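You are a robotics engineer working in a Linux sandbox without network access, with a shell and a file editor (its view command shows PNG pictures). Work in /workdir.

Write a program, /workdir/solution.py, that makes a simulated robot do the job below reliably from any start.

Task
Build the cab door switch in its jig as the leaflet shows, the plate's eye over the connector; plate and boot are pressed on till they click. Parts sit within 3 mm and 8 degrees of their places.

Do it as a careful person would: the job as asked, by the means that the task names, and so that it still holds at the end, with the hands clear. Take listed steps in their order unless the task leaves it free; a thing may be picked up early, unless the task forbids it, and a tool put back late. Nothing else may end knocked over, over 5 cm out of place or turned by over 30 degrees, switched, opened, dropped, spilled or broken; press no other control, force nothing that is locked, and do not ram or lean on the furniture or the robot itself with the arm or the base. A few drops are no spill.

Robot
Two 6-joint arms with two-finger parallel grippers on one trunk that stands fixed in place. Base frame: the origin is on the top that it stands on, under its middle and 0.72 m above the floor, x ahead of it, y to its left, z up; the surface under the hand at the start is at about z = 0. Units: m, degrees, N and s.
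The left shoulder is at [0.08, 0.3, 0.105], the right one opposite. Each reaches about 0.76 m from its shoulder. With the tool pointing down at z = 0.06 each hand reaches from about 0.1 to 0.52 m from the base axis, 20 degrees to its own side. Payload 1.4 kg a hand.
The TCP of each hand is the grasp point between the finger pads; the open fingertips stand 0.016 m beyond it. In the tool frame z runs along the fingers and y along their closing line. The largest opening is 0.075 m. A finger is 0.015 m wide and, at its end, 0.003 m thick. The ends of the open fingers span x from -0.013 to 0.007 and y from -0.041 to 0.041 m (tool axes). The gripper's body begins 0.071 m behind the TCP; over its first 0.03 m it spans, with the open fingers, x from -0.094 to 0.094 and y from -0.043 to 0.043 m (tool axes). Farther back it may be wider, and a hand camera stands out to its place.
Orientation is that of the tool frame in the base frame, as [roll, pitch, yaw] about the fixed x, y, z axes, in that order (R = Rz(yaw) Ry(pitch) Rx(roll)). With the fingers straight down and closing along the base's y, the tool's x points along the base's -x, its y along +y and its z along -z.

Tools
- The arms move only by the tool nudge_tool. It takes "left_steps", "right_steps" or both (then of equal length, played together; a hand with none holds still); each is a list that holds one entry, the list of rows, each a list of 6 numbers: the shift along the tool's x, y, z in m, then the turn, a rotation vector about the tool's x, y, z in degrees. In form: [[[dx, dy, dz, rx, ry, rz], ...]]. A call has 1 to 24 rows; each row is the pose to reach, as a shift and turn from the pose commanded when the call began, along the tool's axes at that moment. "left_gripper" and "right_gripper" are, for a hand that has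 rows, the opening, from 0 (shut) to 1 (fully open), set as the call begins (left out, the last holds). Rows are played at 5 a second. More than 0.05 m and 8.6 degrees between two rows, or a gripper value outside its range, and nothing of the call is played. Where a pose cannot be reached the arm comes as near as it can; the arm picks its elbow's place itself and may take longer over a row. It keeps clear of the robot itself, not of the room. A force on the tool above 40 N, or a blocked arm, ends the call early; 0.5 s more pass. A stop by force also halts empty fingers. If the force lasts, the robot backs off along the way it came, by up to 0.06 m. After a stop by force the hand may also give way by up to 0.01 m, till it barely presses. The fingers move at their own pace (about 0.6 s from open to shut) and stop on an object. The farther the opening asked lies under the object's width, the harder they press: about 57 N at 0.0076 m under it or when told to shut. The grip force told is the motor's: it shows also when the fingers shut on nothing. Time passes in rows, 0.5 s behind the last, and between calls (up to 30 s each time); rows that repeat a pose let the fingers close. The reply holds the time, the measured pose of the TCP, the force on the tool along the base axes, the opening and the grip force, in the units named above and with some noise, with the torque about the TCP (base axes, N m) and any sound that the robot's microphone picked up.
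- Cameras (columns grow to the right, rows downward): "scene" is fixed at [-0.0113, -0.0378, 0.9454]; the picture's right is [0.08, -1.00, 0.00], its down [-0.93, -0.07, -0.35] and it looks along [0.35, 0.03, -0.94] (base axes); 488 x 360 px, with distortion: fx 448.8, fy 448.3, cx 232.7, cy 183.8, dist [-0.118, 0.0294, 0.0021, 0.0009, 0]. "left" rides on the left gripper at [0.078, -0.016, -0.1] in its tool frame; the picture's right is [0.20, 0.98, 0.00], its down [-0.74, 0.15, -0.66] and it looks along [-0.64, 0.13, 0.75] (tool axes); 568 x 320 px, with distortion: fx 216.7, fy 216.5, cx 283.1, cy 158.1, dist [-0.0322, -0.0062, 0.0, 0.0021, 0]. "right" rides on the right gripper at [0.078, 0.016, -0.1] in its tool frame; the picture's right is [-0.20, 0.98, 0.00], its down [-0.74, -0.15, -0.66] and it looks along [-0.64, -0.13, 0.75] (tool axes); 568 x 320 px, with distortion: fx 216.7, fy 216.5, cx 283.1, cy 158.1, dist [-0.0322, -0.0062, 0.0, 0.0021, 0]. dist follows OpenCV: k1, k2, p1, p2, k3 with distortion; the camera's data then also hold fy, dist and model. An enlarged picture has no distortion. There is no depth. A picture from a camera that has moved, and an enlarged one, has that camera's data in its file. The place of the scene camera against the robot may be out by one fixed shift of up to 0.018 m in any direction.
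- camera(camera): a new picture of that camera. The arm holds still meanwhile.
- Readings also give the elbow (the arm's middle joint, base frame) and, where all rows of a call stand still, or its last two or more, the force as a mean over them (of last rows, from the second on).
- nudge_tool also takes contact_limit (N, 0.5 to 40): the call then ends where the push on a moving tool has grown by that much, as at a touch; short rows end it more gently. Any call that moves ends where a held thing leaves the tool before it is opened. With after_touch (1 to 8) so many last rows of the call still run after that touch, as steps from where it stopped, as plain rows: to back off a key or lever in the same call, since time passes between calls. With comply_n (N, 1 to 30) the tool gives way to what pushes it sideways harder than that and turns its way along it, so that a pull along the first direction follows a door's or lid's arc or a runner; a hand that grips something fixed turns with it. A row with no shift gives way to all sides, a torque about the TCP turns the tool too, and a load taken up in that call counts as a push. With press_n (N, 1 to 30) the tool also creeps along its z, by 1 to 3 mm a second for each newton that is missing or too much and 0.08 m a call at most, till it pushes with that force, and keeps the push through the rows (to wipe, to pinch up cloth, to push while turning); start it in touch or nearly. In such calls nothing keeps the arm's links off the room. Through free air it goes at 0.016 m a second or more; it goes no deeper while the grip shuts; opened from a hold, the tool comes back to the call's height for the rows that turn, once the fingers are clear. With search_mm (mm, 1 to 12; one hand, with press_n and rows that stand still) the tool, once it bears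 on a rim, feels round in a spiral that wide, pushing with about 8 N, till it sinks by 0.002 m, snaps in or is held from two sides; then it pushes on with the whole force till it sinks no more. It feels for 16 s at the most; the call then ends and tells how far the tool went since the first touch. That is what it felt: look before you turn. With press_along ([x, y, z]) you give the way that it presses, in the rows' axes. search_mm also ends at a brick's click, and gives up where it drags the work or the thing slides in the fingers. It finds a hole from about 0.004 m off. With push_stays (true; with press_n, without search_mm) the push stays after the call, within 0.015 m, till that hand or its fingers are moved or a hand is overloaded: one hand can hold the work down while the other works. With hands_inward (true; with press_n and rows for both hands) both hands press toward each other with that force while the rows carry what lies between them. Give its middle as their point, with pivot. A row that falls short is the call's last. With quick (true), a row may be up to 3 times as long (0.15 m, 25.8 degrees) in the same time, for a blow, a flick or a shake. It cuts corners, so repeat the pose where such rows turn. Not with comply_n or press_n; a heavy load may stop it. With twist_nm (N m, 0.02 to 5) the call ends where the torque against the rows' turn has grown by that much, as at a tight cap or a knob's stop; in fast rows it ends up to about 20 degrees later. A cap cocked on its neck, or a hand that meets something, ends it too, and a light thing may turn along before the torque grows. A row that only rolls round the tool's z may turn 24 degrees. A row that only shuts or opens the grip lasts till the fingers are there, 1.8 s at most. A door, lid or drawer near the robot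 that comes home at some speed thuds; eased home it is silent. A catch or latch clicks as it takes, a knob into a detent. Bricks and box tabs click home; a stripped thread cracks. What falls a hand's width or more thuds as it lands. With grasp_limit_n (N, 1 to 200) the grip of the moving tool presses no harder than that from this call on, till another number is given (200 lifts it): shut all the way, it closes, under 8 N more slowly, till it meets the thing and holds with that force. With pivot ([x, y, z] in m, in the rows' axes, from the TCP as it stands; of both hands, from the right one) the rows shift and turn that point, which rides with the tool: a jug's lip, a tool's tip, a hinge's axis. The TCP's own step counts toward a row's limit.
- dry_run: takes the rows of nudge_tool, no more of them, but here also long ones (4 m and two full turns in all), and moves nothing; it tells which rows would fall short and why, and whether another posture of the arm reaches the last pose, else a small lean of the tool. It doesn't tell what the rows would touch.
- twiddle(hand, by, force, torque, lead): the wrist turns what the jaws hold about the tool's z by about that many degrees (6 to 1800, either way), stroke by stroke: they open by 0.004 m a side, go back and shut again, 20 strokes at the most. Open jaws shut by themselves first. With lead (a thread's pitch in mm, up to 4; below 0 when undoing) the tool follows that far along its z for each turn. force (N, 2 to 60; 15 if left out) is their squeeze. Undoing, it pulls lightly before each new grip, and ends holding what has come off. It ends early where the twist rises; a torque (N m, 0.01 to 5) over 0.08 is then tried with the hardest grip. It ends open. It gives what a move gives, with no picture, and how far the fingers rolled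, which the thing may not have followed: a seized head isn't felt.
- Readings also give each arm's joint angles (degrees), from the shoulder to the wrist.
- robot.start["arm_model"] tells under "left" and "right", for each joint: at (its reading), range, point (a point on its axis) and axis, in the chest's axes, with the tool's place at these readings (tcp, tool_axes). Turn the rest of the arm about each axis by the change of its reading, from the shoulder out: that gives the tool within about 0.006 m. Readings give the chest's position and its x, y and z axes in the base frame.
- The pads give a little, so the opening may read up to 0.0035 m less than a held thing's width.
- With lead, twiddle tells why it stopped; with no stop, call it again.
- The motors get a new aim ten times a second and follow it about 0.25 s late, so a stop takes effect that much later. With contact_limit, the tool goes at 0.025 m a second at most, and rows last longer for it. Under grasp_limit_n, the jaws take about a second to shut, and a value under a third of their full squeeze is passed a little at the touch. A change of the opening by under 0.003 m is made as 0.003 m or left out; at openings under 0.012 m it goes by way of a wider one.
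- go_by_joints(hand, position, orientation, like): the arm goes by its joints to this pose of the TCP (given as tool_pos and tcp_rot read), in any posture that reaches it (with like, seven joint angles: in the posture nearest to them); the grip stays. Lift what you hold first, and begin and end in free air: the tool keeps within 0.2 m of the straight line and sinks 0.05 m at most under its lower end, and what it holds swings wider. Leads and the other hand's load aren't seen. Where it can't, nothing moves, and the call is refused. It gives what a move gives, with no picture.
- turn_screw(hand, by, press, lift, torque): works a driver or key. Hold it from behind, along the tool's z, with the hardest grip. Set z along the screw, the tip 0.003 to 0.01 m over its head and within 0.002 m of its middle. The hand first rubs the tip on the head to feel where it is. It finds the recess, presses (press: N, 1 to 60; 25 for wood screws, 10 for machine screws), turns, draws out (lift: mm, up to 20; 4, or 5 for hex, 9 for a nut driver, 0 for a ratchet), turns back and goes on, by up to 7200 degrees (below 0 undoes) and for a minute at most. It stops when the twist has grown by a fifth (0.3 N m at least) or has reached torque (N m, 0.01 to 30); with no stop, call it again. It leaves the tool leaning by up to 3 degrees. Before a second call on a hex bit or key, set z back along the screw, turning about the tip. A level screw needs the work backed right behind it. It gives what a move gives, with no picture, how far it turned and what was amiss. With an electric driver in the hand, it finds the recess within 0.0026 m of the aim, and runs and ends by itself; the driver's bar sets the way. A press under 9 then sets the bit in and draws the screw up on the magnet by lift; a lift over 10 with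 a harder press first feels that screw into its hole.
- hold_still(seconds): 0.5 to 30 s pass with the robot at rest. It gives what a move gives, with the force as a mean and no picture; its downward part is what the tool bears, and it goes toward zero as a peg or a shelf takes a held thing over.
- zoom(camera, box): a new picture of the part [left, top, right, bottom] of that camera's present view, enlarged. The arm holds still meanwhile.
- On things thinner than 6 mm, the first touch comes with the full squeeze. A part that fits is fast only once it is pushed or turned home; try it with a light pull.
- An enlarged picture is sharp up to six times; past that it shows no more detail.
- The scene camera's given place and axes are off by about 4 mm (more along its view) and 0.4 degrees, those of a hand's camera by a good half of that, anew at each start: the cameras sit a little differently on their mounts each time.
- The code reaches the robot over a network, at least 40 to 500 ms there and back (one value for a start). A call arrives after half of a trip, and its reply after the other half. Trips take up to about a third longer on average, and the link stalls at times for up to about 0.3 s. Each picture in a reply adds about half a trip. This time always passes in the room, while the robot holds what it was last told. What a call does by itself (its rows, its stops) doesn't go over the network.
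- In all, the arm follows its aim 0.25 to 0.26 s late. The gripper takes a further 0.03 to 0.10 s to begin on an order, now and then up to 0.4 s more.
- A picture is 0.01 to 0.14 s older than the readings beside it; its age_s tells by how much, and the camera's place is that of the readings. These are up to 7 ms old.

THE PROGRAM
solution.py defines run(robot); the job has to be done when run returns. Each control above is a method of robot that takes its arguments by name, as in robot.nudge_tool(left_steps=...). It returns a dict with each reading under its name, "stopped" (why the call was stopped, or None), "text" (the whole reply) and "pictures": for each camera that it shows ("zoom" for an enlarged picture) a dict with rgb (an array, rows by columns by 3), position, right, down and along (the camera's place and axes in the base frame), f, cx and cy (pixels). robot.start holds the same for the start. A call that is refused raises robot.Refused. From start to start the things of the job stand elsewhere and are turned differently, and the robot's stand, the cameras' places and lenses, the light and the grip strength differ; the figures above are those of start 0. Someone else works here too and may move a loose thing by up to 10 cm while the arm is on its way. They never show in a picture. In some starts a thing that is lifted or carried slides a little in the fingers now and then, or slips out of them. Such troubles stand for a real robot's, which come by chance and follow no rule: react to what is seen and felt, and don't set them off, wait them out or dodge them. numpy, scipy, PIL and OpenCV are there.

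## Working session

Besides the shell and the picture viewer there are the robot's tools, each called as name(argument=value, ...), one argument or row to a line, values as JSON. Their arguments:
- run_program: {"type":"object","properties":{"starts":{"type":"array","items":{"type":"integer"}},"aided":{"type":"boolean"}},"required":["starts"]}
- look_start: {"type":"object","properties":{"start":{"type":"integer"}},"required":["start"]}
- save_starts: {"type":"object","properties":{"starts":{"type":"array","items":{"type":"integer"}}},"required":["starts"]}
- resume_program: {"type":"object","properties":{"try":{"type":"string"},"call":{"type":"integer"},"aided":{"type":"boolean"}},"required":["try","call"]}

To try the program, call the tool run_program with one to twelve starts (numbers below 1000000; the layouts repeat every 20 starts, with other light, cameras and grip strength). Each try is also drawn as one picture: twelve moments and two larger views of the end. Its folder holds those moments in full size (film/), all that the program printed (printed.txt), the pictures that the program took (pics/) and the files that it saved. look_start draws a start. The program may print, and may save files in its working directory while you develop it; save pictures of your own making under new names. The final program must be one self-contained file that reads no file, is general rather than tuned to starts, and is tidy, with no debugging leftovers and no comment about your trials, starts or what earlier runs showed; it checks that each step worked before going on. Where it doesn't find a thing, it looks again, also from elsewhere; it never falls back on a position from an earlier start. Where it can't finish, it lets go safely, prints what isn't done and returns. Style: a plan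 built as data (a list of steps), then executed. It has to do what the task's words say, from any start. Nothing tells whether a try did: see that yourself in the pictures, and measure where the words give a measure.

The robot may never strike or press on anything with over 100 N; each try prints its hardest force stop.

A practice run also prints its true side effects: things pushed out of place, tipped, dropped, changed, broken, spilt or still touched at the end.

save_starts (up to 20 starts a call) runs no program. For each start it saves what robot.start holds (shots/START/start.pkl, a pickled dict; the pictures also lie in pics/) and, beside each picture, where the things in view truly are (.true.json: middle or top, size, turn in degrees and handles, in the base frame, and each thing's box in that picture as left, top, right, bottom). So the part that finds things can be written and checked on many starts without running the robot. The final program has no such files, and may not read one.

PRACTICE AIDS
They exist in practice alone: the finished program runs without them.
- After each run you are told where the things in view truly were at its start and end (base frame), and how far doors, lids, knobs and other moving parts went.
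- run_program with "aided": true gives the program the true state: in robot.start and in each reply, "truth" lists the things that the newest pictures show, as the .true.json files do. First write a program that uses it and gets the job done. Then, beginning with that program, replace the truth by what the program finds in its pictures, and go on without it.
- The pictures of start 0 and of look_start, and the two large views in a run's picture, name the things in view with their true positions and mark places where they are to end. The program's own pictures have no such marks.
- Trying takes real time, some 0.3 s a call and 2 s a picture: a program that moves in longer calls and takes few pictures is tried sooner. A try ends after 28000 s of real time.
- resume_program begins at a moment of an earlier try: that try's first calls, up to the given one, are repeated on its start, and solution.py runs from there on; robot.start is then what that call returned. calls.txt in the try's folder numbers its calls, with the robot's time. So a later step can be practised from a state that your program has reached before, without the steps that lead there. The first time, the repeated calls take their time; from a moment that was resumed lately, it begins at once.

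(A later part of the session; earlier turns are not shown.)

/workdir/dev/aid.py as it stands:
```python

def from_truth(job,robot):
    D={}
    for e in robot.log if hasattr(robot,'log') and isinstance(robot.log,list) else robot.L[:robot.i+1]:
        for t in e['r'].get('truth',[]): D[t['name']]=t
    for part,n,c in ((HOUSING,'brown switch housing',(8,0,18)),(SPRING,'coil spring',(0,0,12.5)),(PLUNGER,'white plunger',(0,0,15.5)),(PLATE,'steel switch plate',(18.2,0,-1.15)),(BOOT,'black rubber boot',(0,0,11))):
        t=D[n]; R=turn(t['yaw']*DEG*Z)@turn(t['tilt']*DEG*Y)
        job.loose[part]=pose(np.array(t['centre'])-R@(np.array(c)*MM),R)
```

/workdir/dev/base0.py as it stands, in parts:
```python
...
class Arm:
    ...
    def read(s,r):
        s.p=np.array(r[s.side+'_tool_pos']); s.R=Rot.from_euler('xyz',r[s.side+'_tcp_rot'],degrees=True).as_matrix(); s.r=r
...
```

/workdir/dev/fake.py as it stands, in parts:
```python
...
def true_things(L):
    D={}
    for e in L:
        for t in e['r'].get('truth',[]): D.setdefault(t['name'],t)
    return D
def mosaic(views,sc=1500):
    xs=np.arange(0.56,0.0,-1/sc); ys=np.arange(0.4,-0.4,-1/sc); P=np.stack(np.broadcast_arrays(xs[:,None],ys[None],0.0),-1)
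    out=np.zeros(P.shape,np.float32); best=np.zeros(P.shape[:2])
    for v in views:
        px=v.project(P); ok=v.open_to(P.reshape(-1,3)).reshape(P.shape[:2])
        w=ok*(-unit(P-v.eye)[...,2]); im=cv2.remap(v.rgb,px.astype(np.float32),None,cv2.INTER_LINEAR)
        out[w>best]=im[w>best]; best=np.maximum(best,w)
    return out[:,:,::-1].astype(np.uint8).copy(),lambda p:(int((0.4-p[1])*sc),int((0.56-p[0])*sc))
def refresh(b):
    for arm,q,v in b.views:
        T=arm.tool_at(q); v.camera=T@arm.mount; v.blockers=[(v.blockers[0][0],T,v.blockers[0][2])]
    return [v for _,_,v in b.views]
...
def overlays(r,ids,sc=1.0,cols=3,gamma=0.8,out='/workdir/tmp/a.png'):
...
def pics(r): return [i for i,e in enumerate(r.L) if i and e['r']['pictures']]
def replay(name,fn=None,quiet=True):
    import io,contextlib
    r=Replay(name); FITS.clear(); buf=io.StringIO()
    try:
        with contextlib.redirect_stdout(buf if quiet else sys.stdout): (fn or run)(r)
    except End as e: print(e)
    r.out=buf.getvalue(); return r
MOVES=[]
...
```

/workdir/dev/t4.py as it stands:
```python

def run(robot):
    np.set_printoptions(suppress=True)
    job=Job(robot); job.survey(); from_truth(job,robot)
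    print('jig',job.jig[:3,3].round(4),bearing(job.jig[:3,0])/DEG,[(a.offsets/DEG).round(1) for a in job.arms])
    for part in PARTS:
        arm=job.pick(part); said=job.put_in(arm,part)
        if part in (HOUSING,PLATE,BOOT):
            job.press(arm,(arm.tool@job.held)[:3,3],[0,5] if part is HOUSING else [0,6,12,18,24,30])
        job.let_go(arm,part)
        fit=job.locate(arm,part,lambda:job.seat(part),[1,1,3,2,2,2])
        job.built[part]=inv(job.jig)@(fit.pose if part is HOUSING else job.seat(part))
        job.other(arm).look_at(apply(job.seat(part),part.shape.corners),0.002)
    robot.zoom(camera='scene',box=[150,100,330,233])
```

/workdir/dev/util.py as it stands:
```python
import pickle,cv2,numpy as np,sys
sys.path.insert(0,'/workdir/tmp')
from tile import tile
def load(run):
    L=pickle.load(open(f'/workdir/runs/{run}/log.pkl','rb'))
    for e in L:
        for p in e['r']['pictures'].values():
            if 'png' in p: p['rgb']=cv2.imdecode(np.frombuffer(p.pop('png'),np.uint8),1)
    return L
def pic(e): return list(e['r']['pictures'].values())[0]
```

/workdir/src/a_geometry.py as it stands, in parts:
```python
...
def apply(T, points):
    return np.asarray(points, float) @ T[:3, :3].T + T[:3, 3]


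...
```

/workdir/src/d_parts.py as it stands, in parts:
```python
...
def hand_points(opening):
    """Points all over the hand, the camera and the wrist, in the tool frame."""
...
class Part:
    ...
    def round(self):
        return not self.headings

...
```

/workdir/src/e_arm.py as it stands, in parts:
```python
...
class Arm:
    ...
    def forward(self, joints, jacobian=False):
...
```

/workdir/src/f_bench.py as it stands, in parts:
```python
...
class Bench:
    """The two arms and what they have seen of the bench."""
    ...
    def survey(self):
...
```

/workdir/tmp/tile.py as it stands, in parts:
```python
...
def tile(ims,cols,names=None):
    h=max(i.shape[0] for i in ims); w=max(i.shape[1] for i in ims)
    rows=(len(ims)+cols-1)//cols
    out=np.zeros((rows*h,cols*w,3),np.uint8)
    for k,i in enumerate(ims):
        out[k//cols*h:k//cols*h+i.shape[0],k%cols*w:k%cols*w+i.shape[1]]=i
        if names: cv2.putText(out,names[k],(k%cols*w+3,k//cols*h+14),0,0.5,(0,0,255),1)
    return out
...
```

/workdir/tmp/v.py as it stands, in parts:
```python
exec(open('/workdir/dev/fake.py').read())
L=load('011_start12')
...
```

View /workdir/runs/013_start12/film.png

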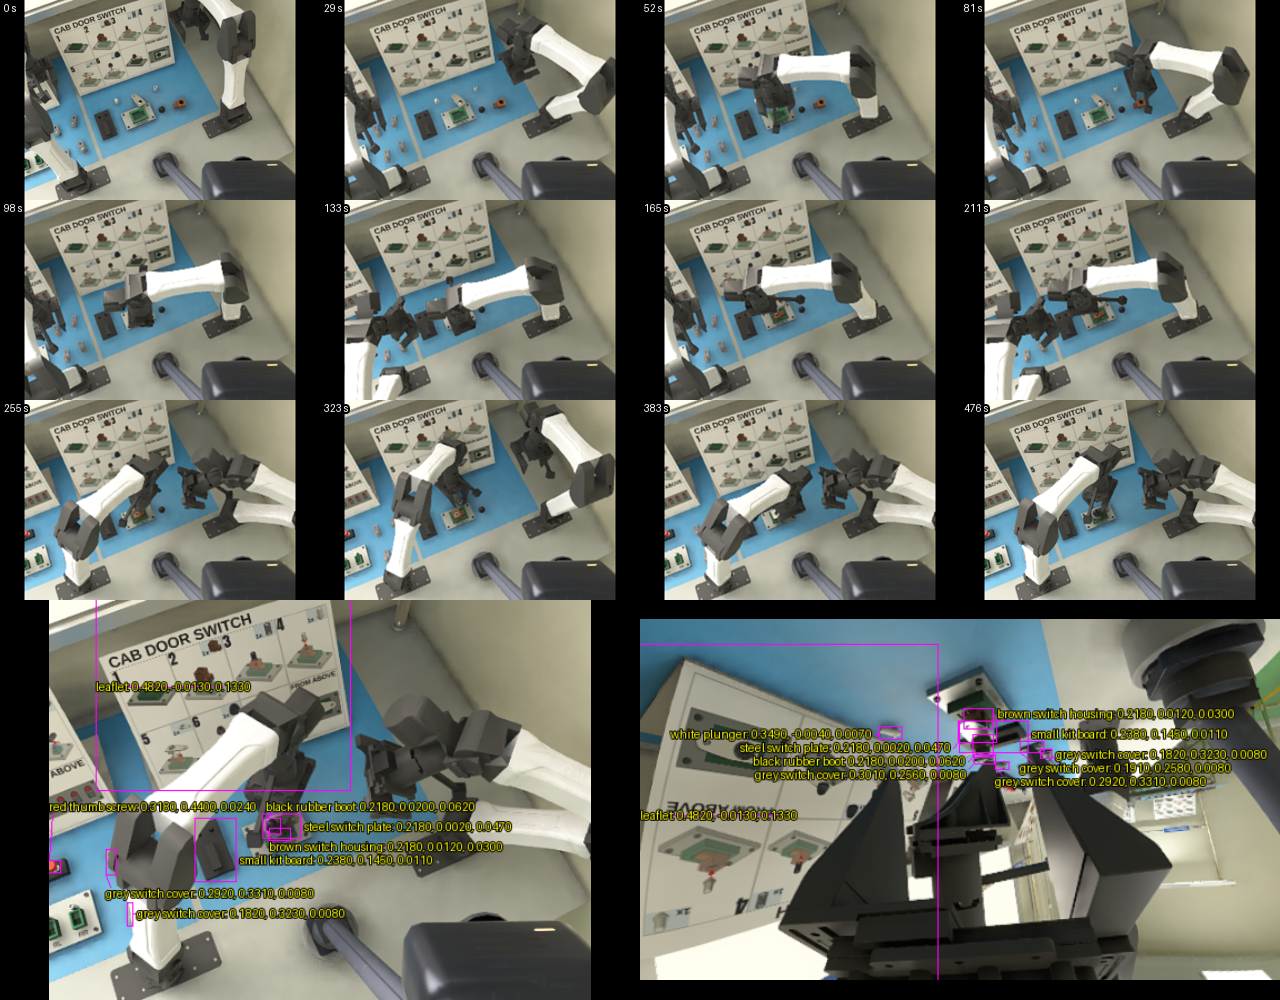

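```bash
cd /workdir && cat > dev/hist.py <<'E'
import sys,pickle,re,numpy as np
L=pickle.load(open(f'/workdir/runs/{sys.argv[1]}/log.pkl','rb'))
N={'brown switch housing':'H','coil spring':'S','white plunger':'P','steel switch plate':'T','black rubber boot':'B'}
last={}
lo=int(sys.argv[2]) if len(sys.argv)>2 else 0; hi=int(sys.argv[3]) if len(sys.argv)>3 else 9999
for i,e in enumerate(L):
    r=e['r']; out=[]
    for t in r.get('truth',[]):
        n=N.get(t['name'])
        if not n: continue
        v=np.r_[np.array(t['centre'])*1000,t['yaw'],t['tilt']]
        if n not in last or np.abs(v-last[n])[[0,1,2,4]].max()>1.5: out.append(f"{n} {v.round(1).tolist()}"); last[n]=v
    txt=[l for l in r.get('text','').split('\n') if re.search('sound|heard|click|thud|slip|left the|stopp|block|short|sank|felt',l,re.I)]
    if (out or txt or r.get('stopped')) and lo<=i<=hi: print(i,r['clock'],e['tag'],e['kw'].get('camera',''),*out,*[t[:200] for t in txt],r.get('stopped') or '')
E
python3 dev/hist.py 013_start12; python3 - <<'E'
import pickle
L=pickle.load(open('/workdir/runs/013_start12/log.pkl','rb'))
print(L[205]['r']['text']); print(L[205]['r'].keys()); print([t for t in L[-2]['r']['truth']][:3])
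E
```

```text
0 0.0 start  H [197.0, -151.0, 18.0, 81.0, 0.0] S [300.0, -94.0, 13.0, -131.0, 0.0] P [309.0, 71.0, 15.0, 145.0, 0.0] T [282.0, -9.0, 9.0, 17.0, 18.0] B [208.0, -81.0, 11.0, 165.0, 0.0] 
48 92.8 nudge_tool  H [197.0, -87.0, 102.0, 155.0, 1.0] 
49 98.3 nudge_tool  H [212.0, -8.0, 101.0, -110.0, 1.0] 
50 101.7 nudge_tool  H [218.0, 13.0, 51.0, -90.0, 1.0] 
55 114.4 nudge_tool  H [217.0, 12.0, 48.0, -89.0, 1.0] 
56 119.9 nudge_tool  H [217.0, 14.0, 50.0, -89.0, 1.0] 
57 125.3 nudge_tool  H [218.0, 15.0, 52.0, -90.0, 2.0] 
60 128.3 nudge_tool  H [218.0, 12.0, 37.0, -90.0, 1.0] 
61 130.0 nudge_tool  H [218.0, 12.0, 30.0, -90.0, 1.0] 
77 164.6 nudge_tool  S [219.0, 21.0, 70.0, -92.0, 1.0] 
82 177.2 nudge_tool  S [216.0, 21.0, 71.0, -92.0, 2.0] 
83 182.7 nudge_tool  S [217.0, 20.0, 67.0, -92.0, 2.0] 
90 210.6 nudge_tool  S [219.0, 21.0, 68.0, -92.0, 3.0] 
93 213.5 nudge_tool  S [218.0, 20.0, 56.0, -92.0, 1.0] 
94 215.3 nudge_tool  S [218.0, 19.0, 44.0, -92.0, 1.0] 
95 216.6 nudge_tool  S [218.0, 21.0, 31.0, -92.0, 0.0] 
101 228.2 nudge_tool  P [349.0, -4.0, 7.0, -139.0, 97.0] 
148 330.5 nudge_tool  T [245.0, -7.0, 101.0, -52.0, 5.0] 
149 334.8 nudge_tool  T [219.0, 3.0, 75.0, -90.0, 1.0] 
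153 346.2 nudge_tool  T [219.0, 1.0, 73.0, -91.0, 2.0] 
154 351.6 nudge_tool  T [217.0, 0.0, 73.0, -90.0, 2.0] 
155 357.1 nudge_tool  T [216.0, 2.0, 75.0, -91.0, 1.0] 
160 371.1 nudge_tool  T [217.0, 2.0, 60.0, -91.0, 1.0] 
161 373.3 nudge_tool  T [218.0, 1.0, 48.0, -91.0, 1.0] 
165 378.3 nudge_tool  heard: snap 
182 408.7 nudge_tool  B [217.0, 22.0, 90.0, 179.0, 1.0] 
186 420.0 nudge_tool  B [216.0, 20.0, 84.0, 178.0, 2.0] 
187 425.5 nudge_tool  B [216.0, 19.0, 87.0, 179.0, 2.0] 
192 442.5 nudge_tool  B [220.0, 20.0, 87.0, 179.0, 3.0] 
193 447.9 nudge_tool  B [218.0, 20.0, 86.0, 178.0, 3.0] 
197 459.6 nudge_tool  B [218.0, 19.0, 89.0, 178.0, 2.0] 
198 461.8 nudge_tool  B [217.0, 20.0, 75.0, 179.0, 3.0] 
199 463.9 nudge_tool  B [218.0, 20.0, 63.0, 179.0, 3.0] 
206 472.8 nudge_tool  S [218.0, 21.0, 31.0, -92.0, 2.0] B [220.0, 20.0, 63.0, -173.0, 2.0] 
207 474.6 nudge_tool  S [218.0, 21.0, 31.0, -92.0, 0.0] B [218.0, 20.0, 62.0, -174.0, 0.0] 
clock: 471.5
left_tool_pos: [0.2206, 0.0203, 0.0685]
left_tcp_rot: [-176.3, -3.4, 134.0]
left_contact_force: [1.0, -0.5, 3.9]
left_moment: [0.0, 0.0, 0.0]
left_opening: 0.025
left_grasp_force: 16.8
left_joint angles: [56.5, 23.9, 0.0, 89.1, 69.6, 85.7, 10.5]
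left_elbow: [0.1301, 0.1939, 0.3459]
right_tool_pos: [0.169, -0.1534, 0.1525]
right_tcp_rot: [179.2, 41.9, -109.8]
right_contact_force: [0.0, -0.1, 0.2]
right_moment: [0.01, 0.02, -0.03]
right_opening: 0.0748
right_grasp_force: 0.0
right_joint angles: [40.5, -47.1, 0.0, 132.5, 57.0, 69.9, -23.1]
right_elbow: [-0.0723, -0.413, 0.2851]
left joints allow a turn about the tool's z of: [130.0, -110.0]
chest position: [-0.0, -0.0, 0.105]
chest axes: [[1.0, 0.0, 0.0], [0.0, 1.0, 0.0], [0.0, 0.0, 1.0]]
dict_keys(['stopped', 'text', 'clock', 'left_tool_pos', 'left_tcp_rot', 'left_contact_force', 'left_moment', 'left_opening', 'left_grasp_force', 'left_joint angles', 'left_elbow', 'right_tool_pos', 'right_tcp_rot', 'right_contact_force', 'right_moment', 'right_opening', 'right_grasp_force', 'right_joint angles', 'right_elbow', "left joints allow a turn about the tool's z of", 'chest position', 'chest axes', 'truth', 'pictures'])
[{'name': 'brown switch housing', 'centre': [0.218, 0.012, 0.03], 'size': [0.044, 0.028, 0.036], 'yaw': -90.0, 'tilt': 0, 'foot_top_z': [0.012, 0.048]}, {'name': 'coil spring', 'centre': [0.218, 0.021, 0.031], 'size': [0.014, 0.014, 0.025], 'yaw': -92.0, 'tilt': 0, 'foot_top_z': [0.018, 0.043]}, {'name': 'white plunger', 'centre': [0.349, -0.004, 0.007], 'size': [0.016, 0.016, 0.031], 'yaw': -139.0, 'tilt': 97, 'foot_top_z': [-0.005, 0.02]}]
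```

```bash
cd /workdir && python3 dev/hist.py 013_start0
```

```text
0 0.0 start  H [293.0, -46.0, 18.0, -62.0, 0.0] S [441.0, 177.0, 13.0, -111.0, 0.0] P [440.0, 74.0, 15.0, -130.0, 0.0] T [186.0, -9.0, 6.0, -108.0, 12.0] B [169.0, -113.0, 11.0, -22.0, 0.0] 
50 104.9 nudge_tool  H [318.0, 63.0, 51.0, -89.0, 1.0] 
54 117.4 nudge_tool  H [317.0, 61.0, 49.0, -91.0, 1.0] 
56 128.6 nudge_tool  H [319.0, 60.0, 51.0, -91.0, 2.0] 
60 141.1 nudge_tool  H [318.0, 61.0, 46.0, -91.0, 3.0] 
61 146.7 nudge_tool  H [320.0, 60.0, 44.0, -92.0, 1.0] 
65 159.1 nudge_tool  H [319.0, 60.0, 46.0, -92.0, 2.0] 
68 162.7 nudge_tool  H [319.0, 61.0, 43.0, -92.0, 1.0] 
69 163.9 nudge_tool  H [319.0, 61.0, 45.0, -92.0, 2.0] 
70 169.5 nudge_tool  H [318.0, 62.0, 43.0, -92.0, 3.0] 
71 175.1 nudge_tool  H [320.0, 60.0, 45.0, -92.0, 3.0] 
85 203.6 nudge_tool  H [312.0, 62.0, 35.0, -90.0, 42.0] 
101 235.4 nudge_tool  H [313.0, 62.0, 34.0, -90.0, 50.0] S [321.0, 70.0, 64.0, -128.0, 1.0] 
105 247.8 nudge_tool  H [314.0, 62.0, 34.0, -91.0, 56.0] S [318.0, 71.0, 65.0, -132.0, 2.0] 
106 253.4 nudge_tool  S [320.0, 70.0, 68.0, -132.0, 2.0] 
107 259.0 nudge_tool  S [318.0, 71.0, 70.0, -132.0, 2.0] 
114 275.0 nudge_tool  S [319.0, 70.0, 65.0, -132.0, 0.0] 
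115 276.2 nudge_tool  S [319.0, 70.0, 72.0, -132.0, 1.0] 
116 281.8 nudge_tool  S [318.0, 70.0, 67.0, -132.0, 2.0] 
119 288.6 nudge_tool  S [320.0, 71.0, 72.0, -131.0, 2.0] 
120 294.2 nudge_tool  S [318.0, 71.0, 72.0, -131.0, 2.0] 
121 299.8 nudge_tool  S [321.0, 71.0, 69.0, -132.0, 2.0] 
122 305.4 nudge_tool  S [319.0, 71.0, 70.0, -133.0, 2.0] 
125 309.0 nudge_tool  S [319.0, 71.0, 64.0, -133.0, 1.0] 
126 310.2 nudge_tool  S [319.0, 71.0, 69.0, -133.0, 2.0] 
130 319.5 nudge_tool  S [320.0, 70.0, 64.0, -133.0, 1.0] 
131 320.7 nudge_tool  S [320.0, 70.0, 69.0, -133.0, 2.0] 
132 323.9 nudge_tool  S [325.0, 69.0, 60.0, -133.0, 3.0] 
133 325.3 nudge_tool  S [437.0, 45.0, 7.0, -145.0, 90.0] 
148 351.8 nudge_tool  P [440.0, 72.0, 15.0, -130.0, 1.0] 
149 357.4 nudge_tool  P [319.0, 72.0, 67.0, -179.0, 1.0] 
154 371.0 nudge_tool  P [320.0, 70.0, 68.0, -179.0, 1.0] 
156 382.2 nudge_tool  P [318.0, 70.0, 71.0, -179.0, 1.0] 
160 394.6 nudge_tool  P [319.0, 69.0, 74.0, -179.0, 2.0] 
161 400.2 nudge_tool  P [319.0, 69.0, 71.0, -179.0, 2.0] 
162 405.8 nudge_tool  P [319.0, 72.0, 68.0, -179.0, 1.0] 
163 411.4 nudge_tool  P [318.0, 71.0, 71.0, -179.0, 2.0] 
164 413.8 nudge_tool  P [318.0, 71.0, 65.0, -179.0, 1.0] 
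165 415.0 nudge_tool  P [319.0, 71.0, 70.0, -179.0, 2.0] 
166 420.6 nudge_tool  P [320.0, 71.0, 72.0, -179.0, 2.0] 
169 427.3 nudge_tool  P [318.0, 73.0, 70.0, -179.0, 4.0] 
170 433.0 nudge_tool  P [317.0, 72.0, 75.0, -179.0, 4.0] 
173 436.5 nudge_tool  P [318.0, 72.0, 65.0, -179.0, 3.0] 
174 437.8 nudge_tool  P [318.0, 72.0, 74.0, -179.0, 5.0] 
175 443.4 nudge_tool  P [317.0, 71.0, 72.0, -179.0, 5.0] 
178 450.2 nudge_tool  P [317.0, 73.0, 74.0, -179.0, 5.0] 
179 455.8 nudge_tool  P [317.0, 71.0, 70.0, -179.0, 5.0] 
180 461.4 nudge_tool  P [317.0, 73.0, 73.0, -179.0, 5.0] 
181 467.1 nudge_tool  P [317.0, 71.0, 73.0, -179.0, 5.0] 
182 472.7 nudge_tool  P [319.0, 72.0, 71.0, -179.0, 5.0] 
187 487.4 nudge_tool  P [318.0, 72.0, 65.0, -180.0, 4.0] 
188 488.6 nudge_tool  P [318.0, 72.0, 70.0, -179.0, 5.0] 
189 491.0 nudge_tool  P [320.0, 71.0, 63.0, -179.0, 5.0] 
190 492.4 nudge_tool  S [469.0, 67.0, 7.0, 35.0, 90.0] P [419.0, 117.0, 8.0, 153.0, 97.0] 
191 494.4 nudge_tool  S [471.0, 69.0, 7.0, -146.0, 90.0] P [362.0, 123.0, 7.0, -172.0, 97.0] 
206 523.2 nudge_tool  T [318.0, 55.0, 71.0, -89.0, 1.0] 
210 535.6 nudge_tool  T [319.0, 53.0, 69.0, -89.0, 2.0] 
211 541.2 nudge_tool  T [318.0, 52.0, 71.0, -89.0, 2.0] 
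213 552.5 nudge_tool  T [317.0, 51.0, 73.0, -90.0, 2.0] 
214 558.1 nudge_tool  T [320.0, 51.0, 73.0, -90.0, 2.0] 
215 563.7 nudge_tool  T [317.0, 51.0, 73.0, -90.0, 2.0] 
216 569.2 nudge_tool  T [319.0, 51.0, 74.0, -89.0, 2.0] 
217 574.9 nudge_tool  T [321.0, 51.0, 75.0, -90.0, 3.0] 
218 577.3 nudge_tool  T [319.0, 53.0, 59.0, -90.0, 0.0] 
219 579.7 nudge_tool  T [317.0, 55.0, 55.0, -90.0, 1.0] 
222 583.9 nudge_tool  T [317.0, 55.0, 54.0, -90.0, 3.0] 
223 585.3 nudge_tool  T [317.0, 55.0, 54.0, -90.0, 5.0] 
224 587.2 nudge_tool  T [316.0, 55.0, 52.0, -90.0, 14.0] 
226 590.3 nudge_tool  T [318.0, 54.0, 51.0, -91.0, 16.0] 
234 605.8 nudge_tool  left hand out of reach, approached as far as the arm can: row 3 (row 3: the arm would meet the other arm; short by 0.007 m and 1.0 degrees) 
235 606.8 nudge_tool  left hand out of reach, approached as far as the arm can: row 1 (row 1: the arm would meet the other arm; short by 0.017 m and 1.0 degrees) 
237 608.3 nudge_tool  left hand out of reach, approached as far as the arm can: row 1 (row 1: the arm would meet the other arm; short by 0.017 m and 1.0 degrees) 
239 609.7 nudge_tool  left hand out of reach, approached as far as the arm can: row 1 (row 1: the arm would meet the other arm; short by 0.017 m and 1.0 degrees) 
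242 615.0 nudge_tool  left hand out of reach, approached as far as the arm can: row 1 (row 1: the arm would meet the other arm; short by 0.004 m and 1.0 degrees) 
243 616.3 nudge_tool  right hand out of reach, approached as far as the arm can: row 2 (row 2: the arm would meet the other arm; short by 0.014 m and 5.0 degrees) 
```

```bash
cd /workdir && cat > tmp/k.py <<'E'
exec(open('/workdir/dev/fake.py').read())
exec(open('/workdir/dev/aid.py').read())
exec(open('/workdir/dev/t4.py').read())
r=replay('013_start12')
for m in MOVES:
    if 96<=m['i']<=104:
        a=m['arm']; print(m['i'],m['side'],len(m['aims']),m['F'])
        for q in m['aims'][::2]:
            T=a.forward(q+a.offsets); P=apply(T,hand_points(0.075)); d=np.linalg.norm(P-[0.309,0.071,0.025],axis=1).min()
            print('    ',T[:3,3].round(3),T[:3,2].round(2),round(d,3),P[:,2].min().round(3))
print([(i,r.L[i]['tag'],r.L[i]['kw'].get('camera'),[t['centre'] for t in r.L[i]['r']['truth'] if 'plunger' in t['name']]) for i in range(90,106)])
ids=[i for i in pics(r) if i>=96]
overlays(r,ids[:6]+ids[-14:],0.75,4)
E
python3 tmp/k.py
```

```text
96 right 6 [-0.1  0.2 -1. ]
     [0.215 0.018 0.079] [ 0.01  0.04 -1.  ] 0.081 0.062
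     [0.215 0.018 0.092] [ 0.01  0.04 -1.  ] 0.091 0.076
     [0.215 0.017 0.105] [ 0.01  0.04 -1.  ] 0.101 0.089
100 right 14 [ 0.1 -0.6 -1.4]
     [0.216 0.016 0.125] [ 0.01  0.03 -1.  ] 0.116 0.109
     [ 0.22  -0.038  0.125] [ 0.01  0.03 -1.  ] 0.149 0.109
     [ 0.224 -0.092  0.125] [ 0.01  0.02 -1.  ] 0.175 0.109
     [ 0.228 -0.147  0.125] [ 0.01  0.01 -1.  ] 0.196 0.109
     [ 0.232 -0.201  0.125] [ 0.01  0.01 -1.  ] 0.235 0.109
     [ 0.236 -0.256  0.125] [ 0.01  0.   -1.  ] 0.29 0.109
     [ 0.24  -0.31   0.125] [-0. -0. -1.] 0.353 0.109
101 left 21 [-0.9  1.  -0.5]
     [0.203 0.185 0.15 ] [ 0.11 -0.63 -0.77] 0.171 0.134
     [0.214 0.174 0.148] [ 0.09 -0.58 -0.81] 0.158 0.129
     [0.235 0.151 0.143] [ 0.04 -0.47 -0.88] 0.135 0.119
     [0.256 0.128 0.138] [ 0.01 -0.35 -0.94] 0.116 0.113
     [0.277 0.105 0.133] [-0.01 -0.21 -0.98] 0.102 0.11
     [0.298 0.082 0.128] [-0.01 -0.07 -1.  ] 0.093 0.109
     [0.309 0.071 0.107] [-0.  0. -1.] 0.075 0.091
     [0.312 0.072 0.082] [ 0.   -0.03 -1.  ] 0.055 0.065
     [0.31  0.072 0.076] [ 0.   -0.01 -1.  ] 0.051 0.059
     [0.309 0.071 0.068] [-0.  0. -1.] 0.046 0.052
     [0.309 0.071 0.066] [-0.    0.01 -1.  ] 0.045 0.049
103 left 7 [-0.7 -0.2  1.1]
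     [0.328 0.052 0.07 ] [ 0.   -0.03 -1.  ] 0.048 0.053
     [0.327 0.051 0.063] [-0.   -0.01 -1.  ] 0.043 0.047
     [0.325 0.051 0.055] [-0.  0. -1.] 0.038 0.039
     [0.324 0.051 0.053] [-0.    0.01 -1.  ] 0.037 0.036
104 left 7 [-0.2  1.2  0.6]
     [0.327 0.049 0.048] [ 0.02 -0.01 -1.  ] 0.037 0.032
     [0.326 0.049 0.041] [ 0.01 -0.   -1.  ] 0.036 0.025
     [0.324 0.051 0.033] [-0.    0.01 -1.  ] 0.035 0.017
     [0.324 0.051 0.031] [-0.    0.01 -1.  ] 0.035 0.014
[(90, 'nudge_tool', None, [[0.309, 0.071, 0.015]]), (91, 'zoom', 'right', [[0.309, 0.071, 0.015]]), (92, 'zoom', 'left', [[0.309, 0.071, 0.015]]), (93, 'nudge_tool', None, [[0.309, 0.071, 0.015]]), (94, 'nudge_tool', None, [[0.309, 0.071, 0.015]]), (95, 'nudge_tool', None, [[0.309, 0.071, 0.015]]), (96, 'nudge_tool', None, [[0.309, 0.071, 0.015]]), (97, 'zoom', 'right', [[0.309, 0.071, 0.015]]), (98, 'zoom', 'left', [[0.309, 0.071, 0.015]]), (99, 'zoom', 'left', [[0.309, 0.071, 0.015]]), (100, 'nudge_tool', None, [[0.309, 0.071, 0.015]]), (101, 'nudge_tool', None, [[0.349, -0.004, 0.007]]), (102, 'zoom', 'left', [[0.349, -0.004, 0.007]]), (103, 'nudge_tool', None, [[0.349, -0.004, 0.007]]), (104, 'nudge_tool', None, [[0.349, -0.004, 0.007]]), (105, 'zoom', 'left', [[0.349, -0.004, 0.007]])]
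```

View /workdir/tmp/a.png

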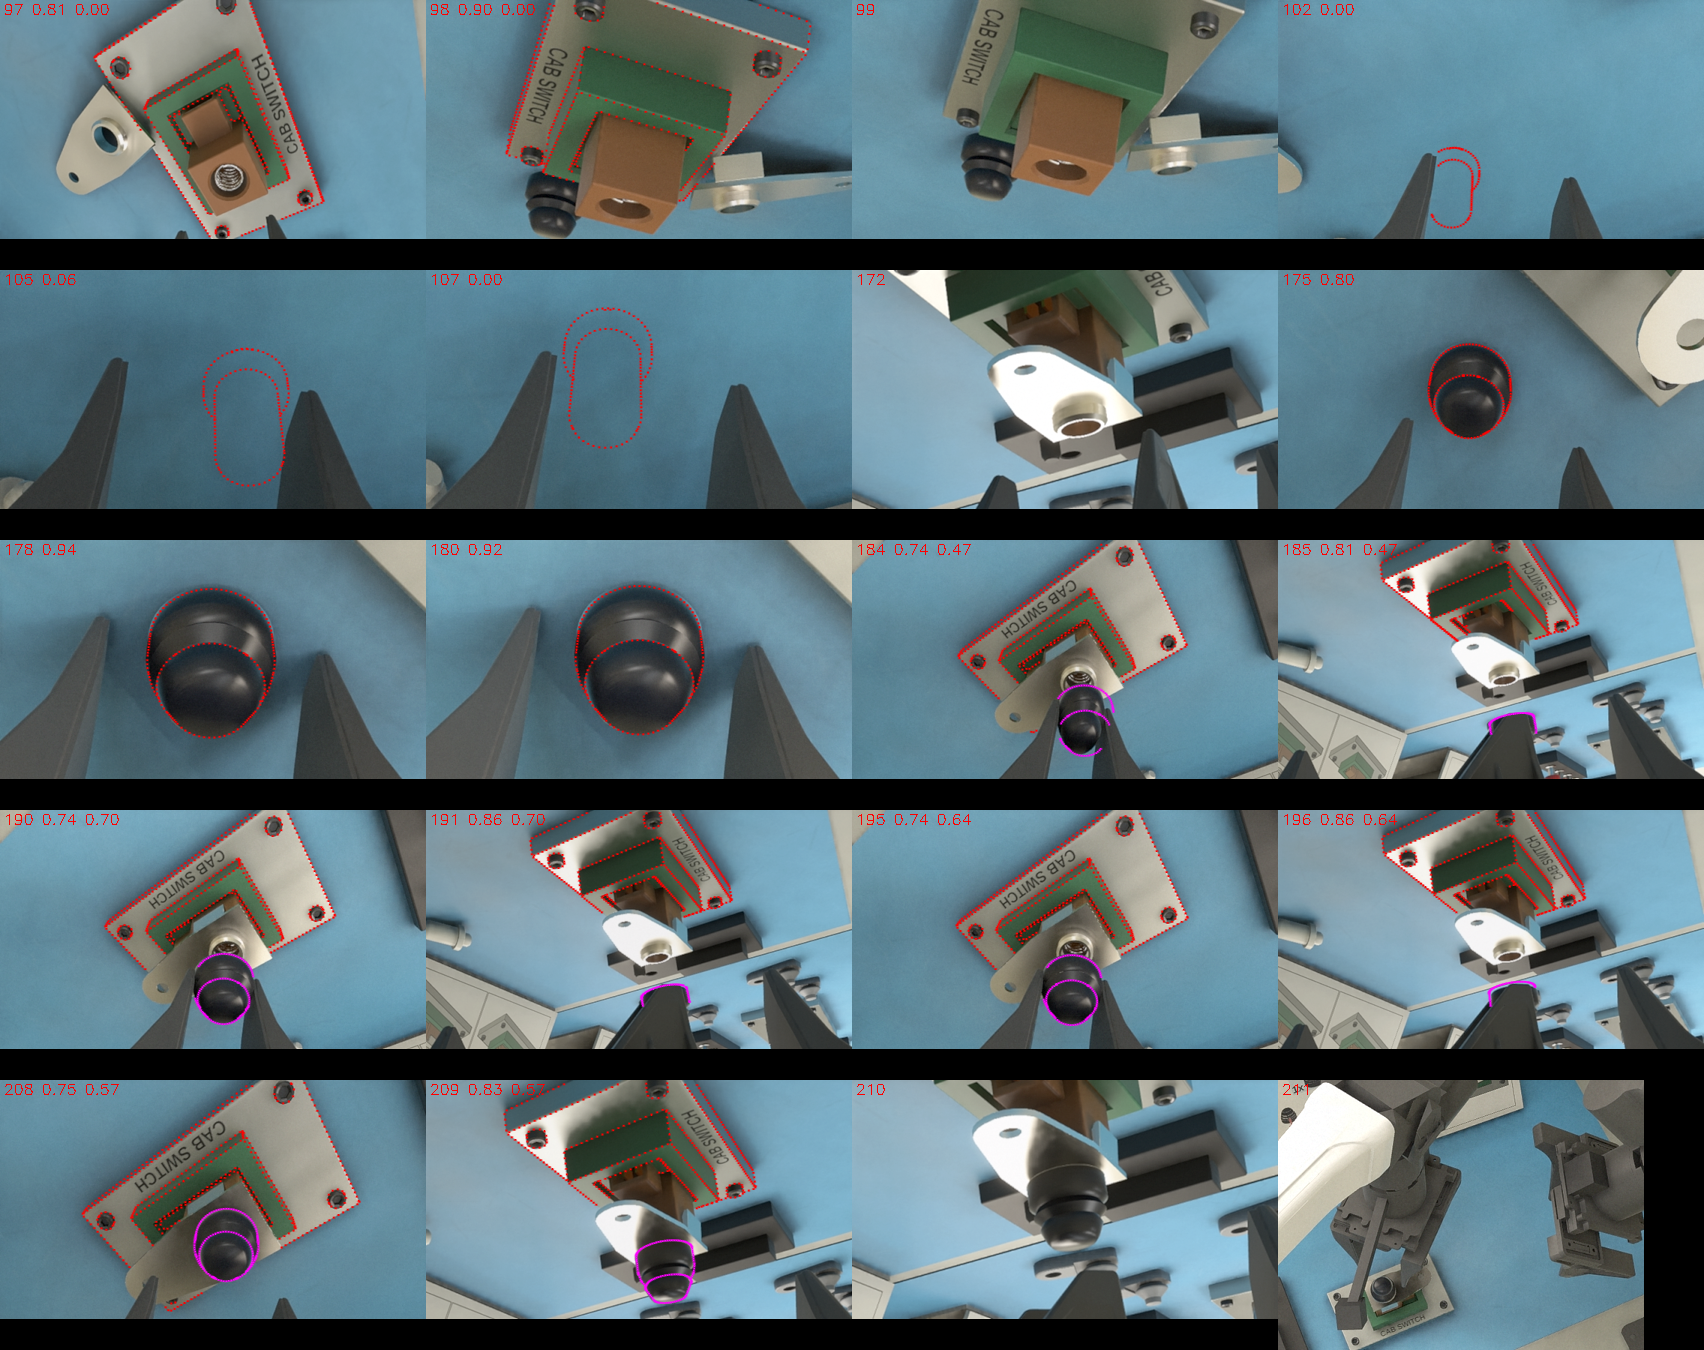

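```bash
cd /workdir && cat > tmp/v.py <<'E'
exec(open('/workdir/dev/lib.py').read())
ims=[]
for s in range(20):
    st=pickle.load(open(f'shots/{s}/start.pkl','rb')); p=st['pictures']['scene']
    ims.append(cv2.resize(p['rgb'][:,:,::-1],None,fx=0.8,fy=0.8,interpolation=cv2.INTER_AREA)); print(s,np.round(p['position'],2),np.round(p['along'],2),round(p['f']),p['rgb'].shape)
cv2.imwrite('tmp/a.png',tile(ims,5,[str(s) for s in range(20)]))
E
python3 tmp/v.py
```

```text
0 [-0.01 -0.04  0.95] [ 0.35  0.03 -0.94] 449 (360, 488, 3)
1 [-0.09  0.21  1.21] [ 0.33 -0.15 -0.93] 449 (360, 488, 3)
2 [-0.17  0.98  1.34] [ 0.25 -0.61 -0.75] 449 (360, 488, 3)
3 [-0.13  0.54  0.79] [ 0.36 -0.65 -0.66] 425 (360, 488, 3)
4 [-0.08  0.44  0.82] [ 0.35 -0.62 -0.7 ] 406 (360, 488, 3)
5 [-0.09  0.47  0.76] [ 0.36 -0.66 -0.66] 449 (360, 488, 3)
6 [ 0.11 -0.01  0.98] [ 0.16 -0.01 -0.99] 365 (360, 488, 3)
7 [-0.33  0.46  0.63] [ 0.56 -0.59 -0.58] 449 (360, 488, 3)
8 [ 0.08 -0.04  0.99] [ 0.1  -0.02 -1.  ] 345 (360, 488, 3)
9 [-0.03  0.06  1.  ] [ 0.19  0.01 -0.98] 408 (360, 488, 3)
10 [ 0.12 -0.13  0.96] [ 0.17  0.13 -0.98] 332 (360, 488, 3)
11 [-0.09 -0.04  0.95] [ 0.29  0.09 -0.95] 368 (360, 488, 3)
12 [-0.08  0.08  0.95] [ 0.33 -0.14 -0.93] 449 (360, 488, 3)
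13 [-0.23  0.33  0.76] [ 0.48 -0.47 -0.74] 449 (360, 488, 3)
14 [-0.19  0.61  0.57] [ 0.44 -0.75 -0.5 ] 449 (360, 488, 3)
15 [-0.05  0.53  0.74] [ 0.37 -0.64 -0.67] 449 (360, 488, 3)
16 [0.12 0.12 0.95] [ 0.14 -0.17 -0.98] 405 (360, 488, 3)
17 [ 0.12 -0.06  0.97] [ 0.21  0.06 -0.98] 388 (360, 488, 3)
18 [-0.11  0.71  1.06] [ 0.25 -0.58 -0.77] 449 (360, 488, 3)
19 [-0.02  0.71  0.3 ] [ 0.41 -0.89 -0.21] 449 (360, 488, 3)
```

View /workdir/tmp/a.png

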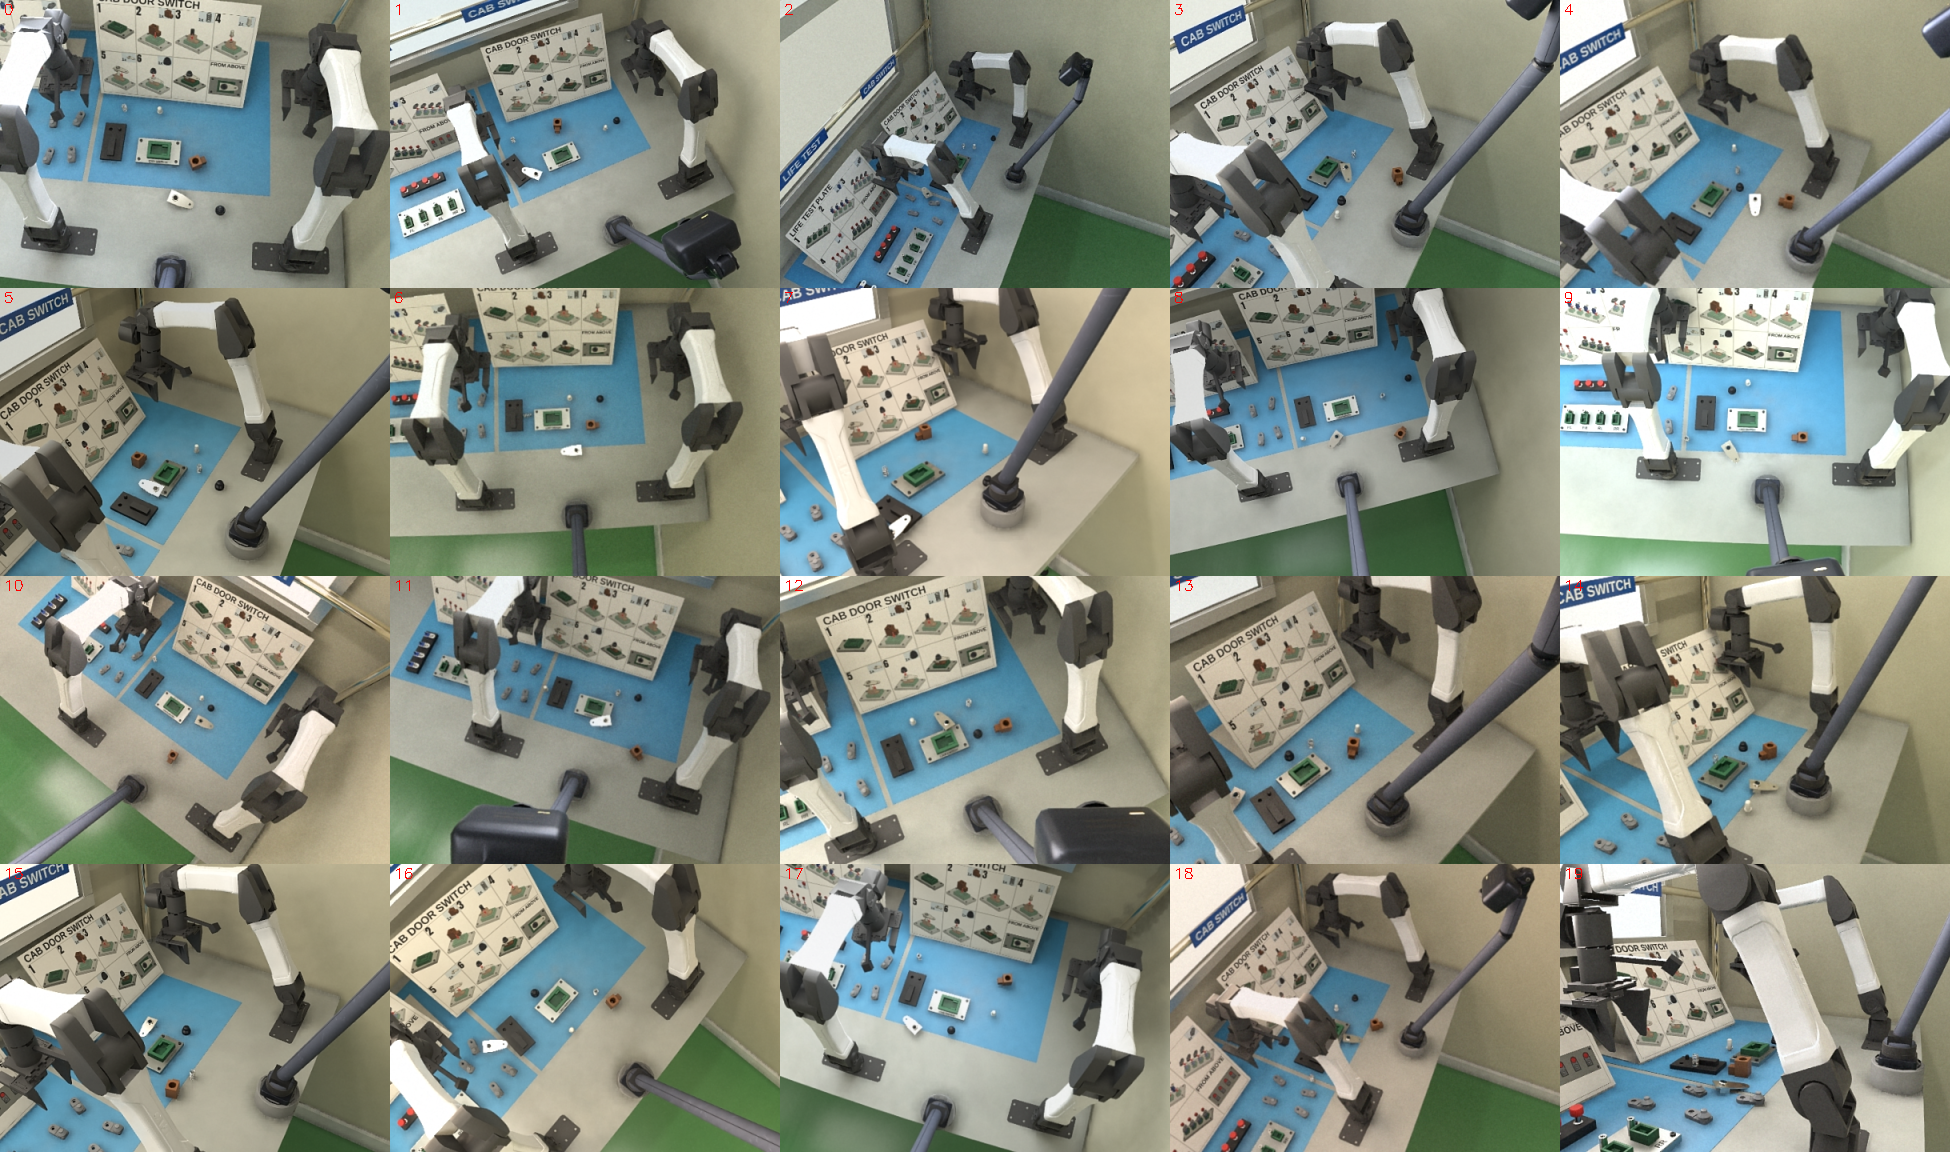

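```bash
cd /workdir && cat > tmp/k.py <<'E'
exec(open('/workdir/dev/fake.py').read())
ims=[]
for name in ('013_start12','013_start0'):
    B=[]
    def f(r): b=Bench(r); B.append(b); b.survey()
    r=replay(name,f); b=B[0]; V=refresh(b); im,px=mosaic(V,1200)
    for t in true_things(r.L[:30]).values(): cv2.circle(im,px(t['centre']),3,(0,0,255),-1)
    ims.append(im)
cv2.imwrite('tmp/a.png',np.hstack(ims))
cv2.imwrite('tmp/b.png',tile([v.rgb[:,:,::-1] for v in V],4,[str(i) for i in range(12)])[::1,::1])
E
python3 tmp/k.py; python3 -c "
import cv2; a=cv2.imread('/workdir/tmp/b.png'); cv2.imwrite('/workdir/tmp/b.png',cv2.resize(a,None,fx=0.8,fy=0.8,interpolation=cv2.INTER_AREA))"
```

```text
(no output)
```

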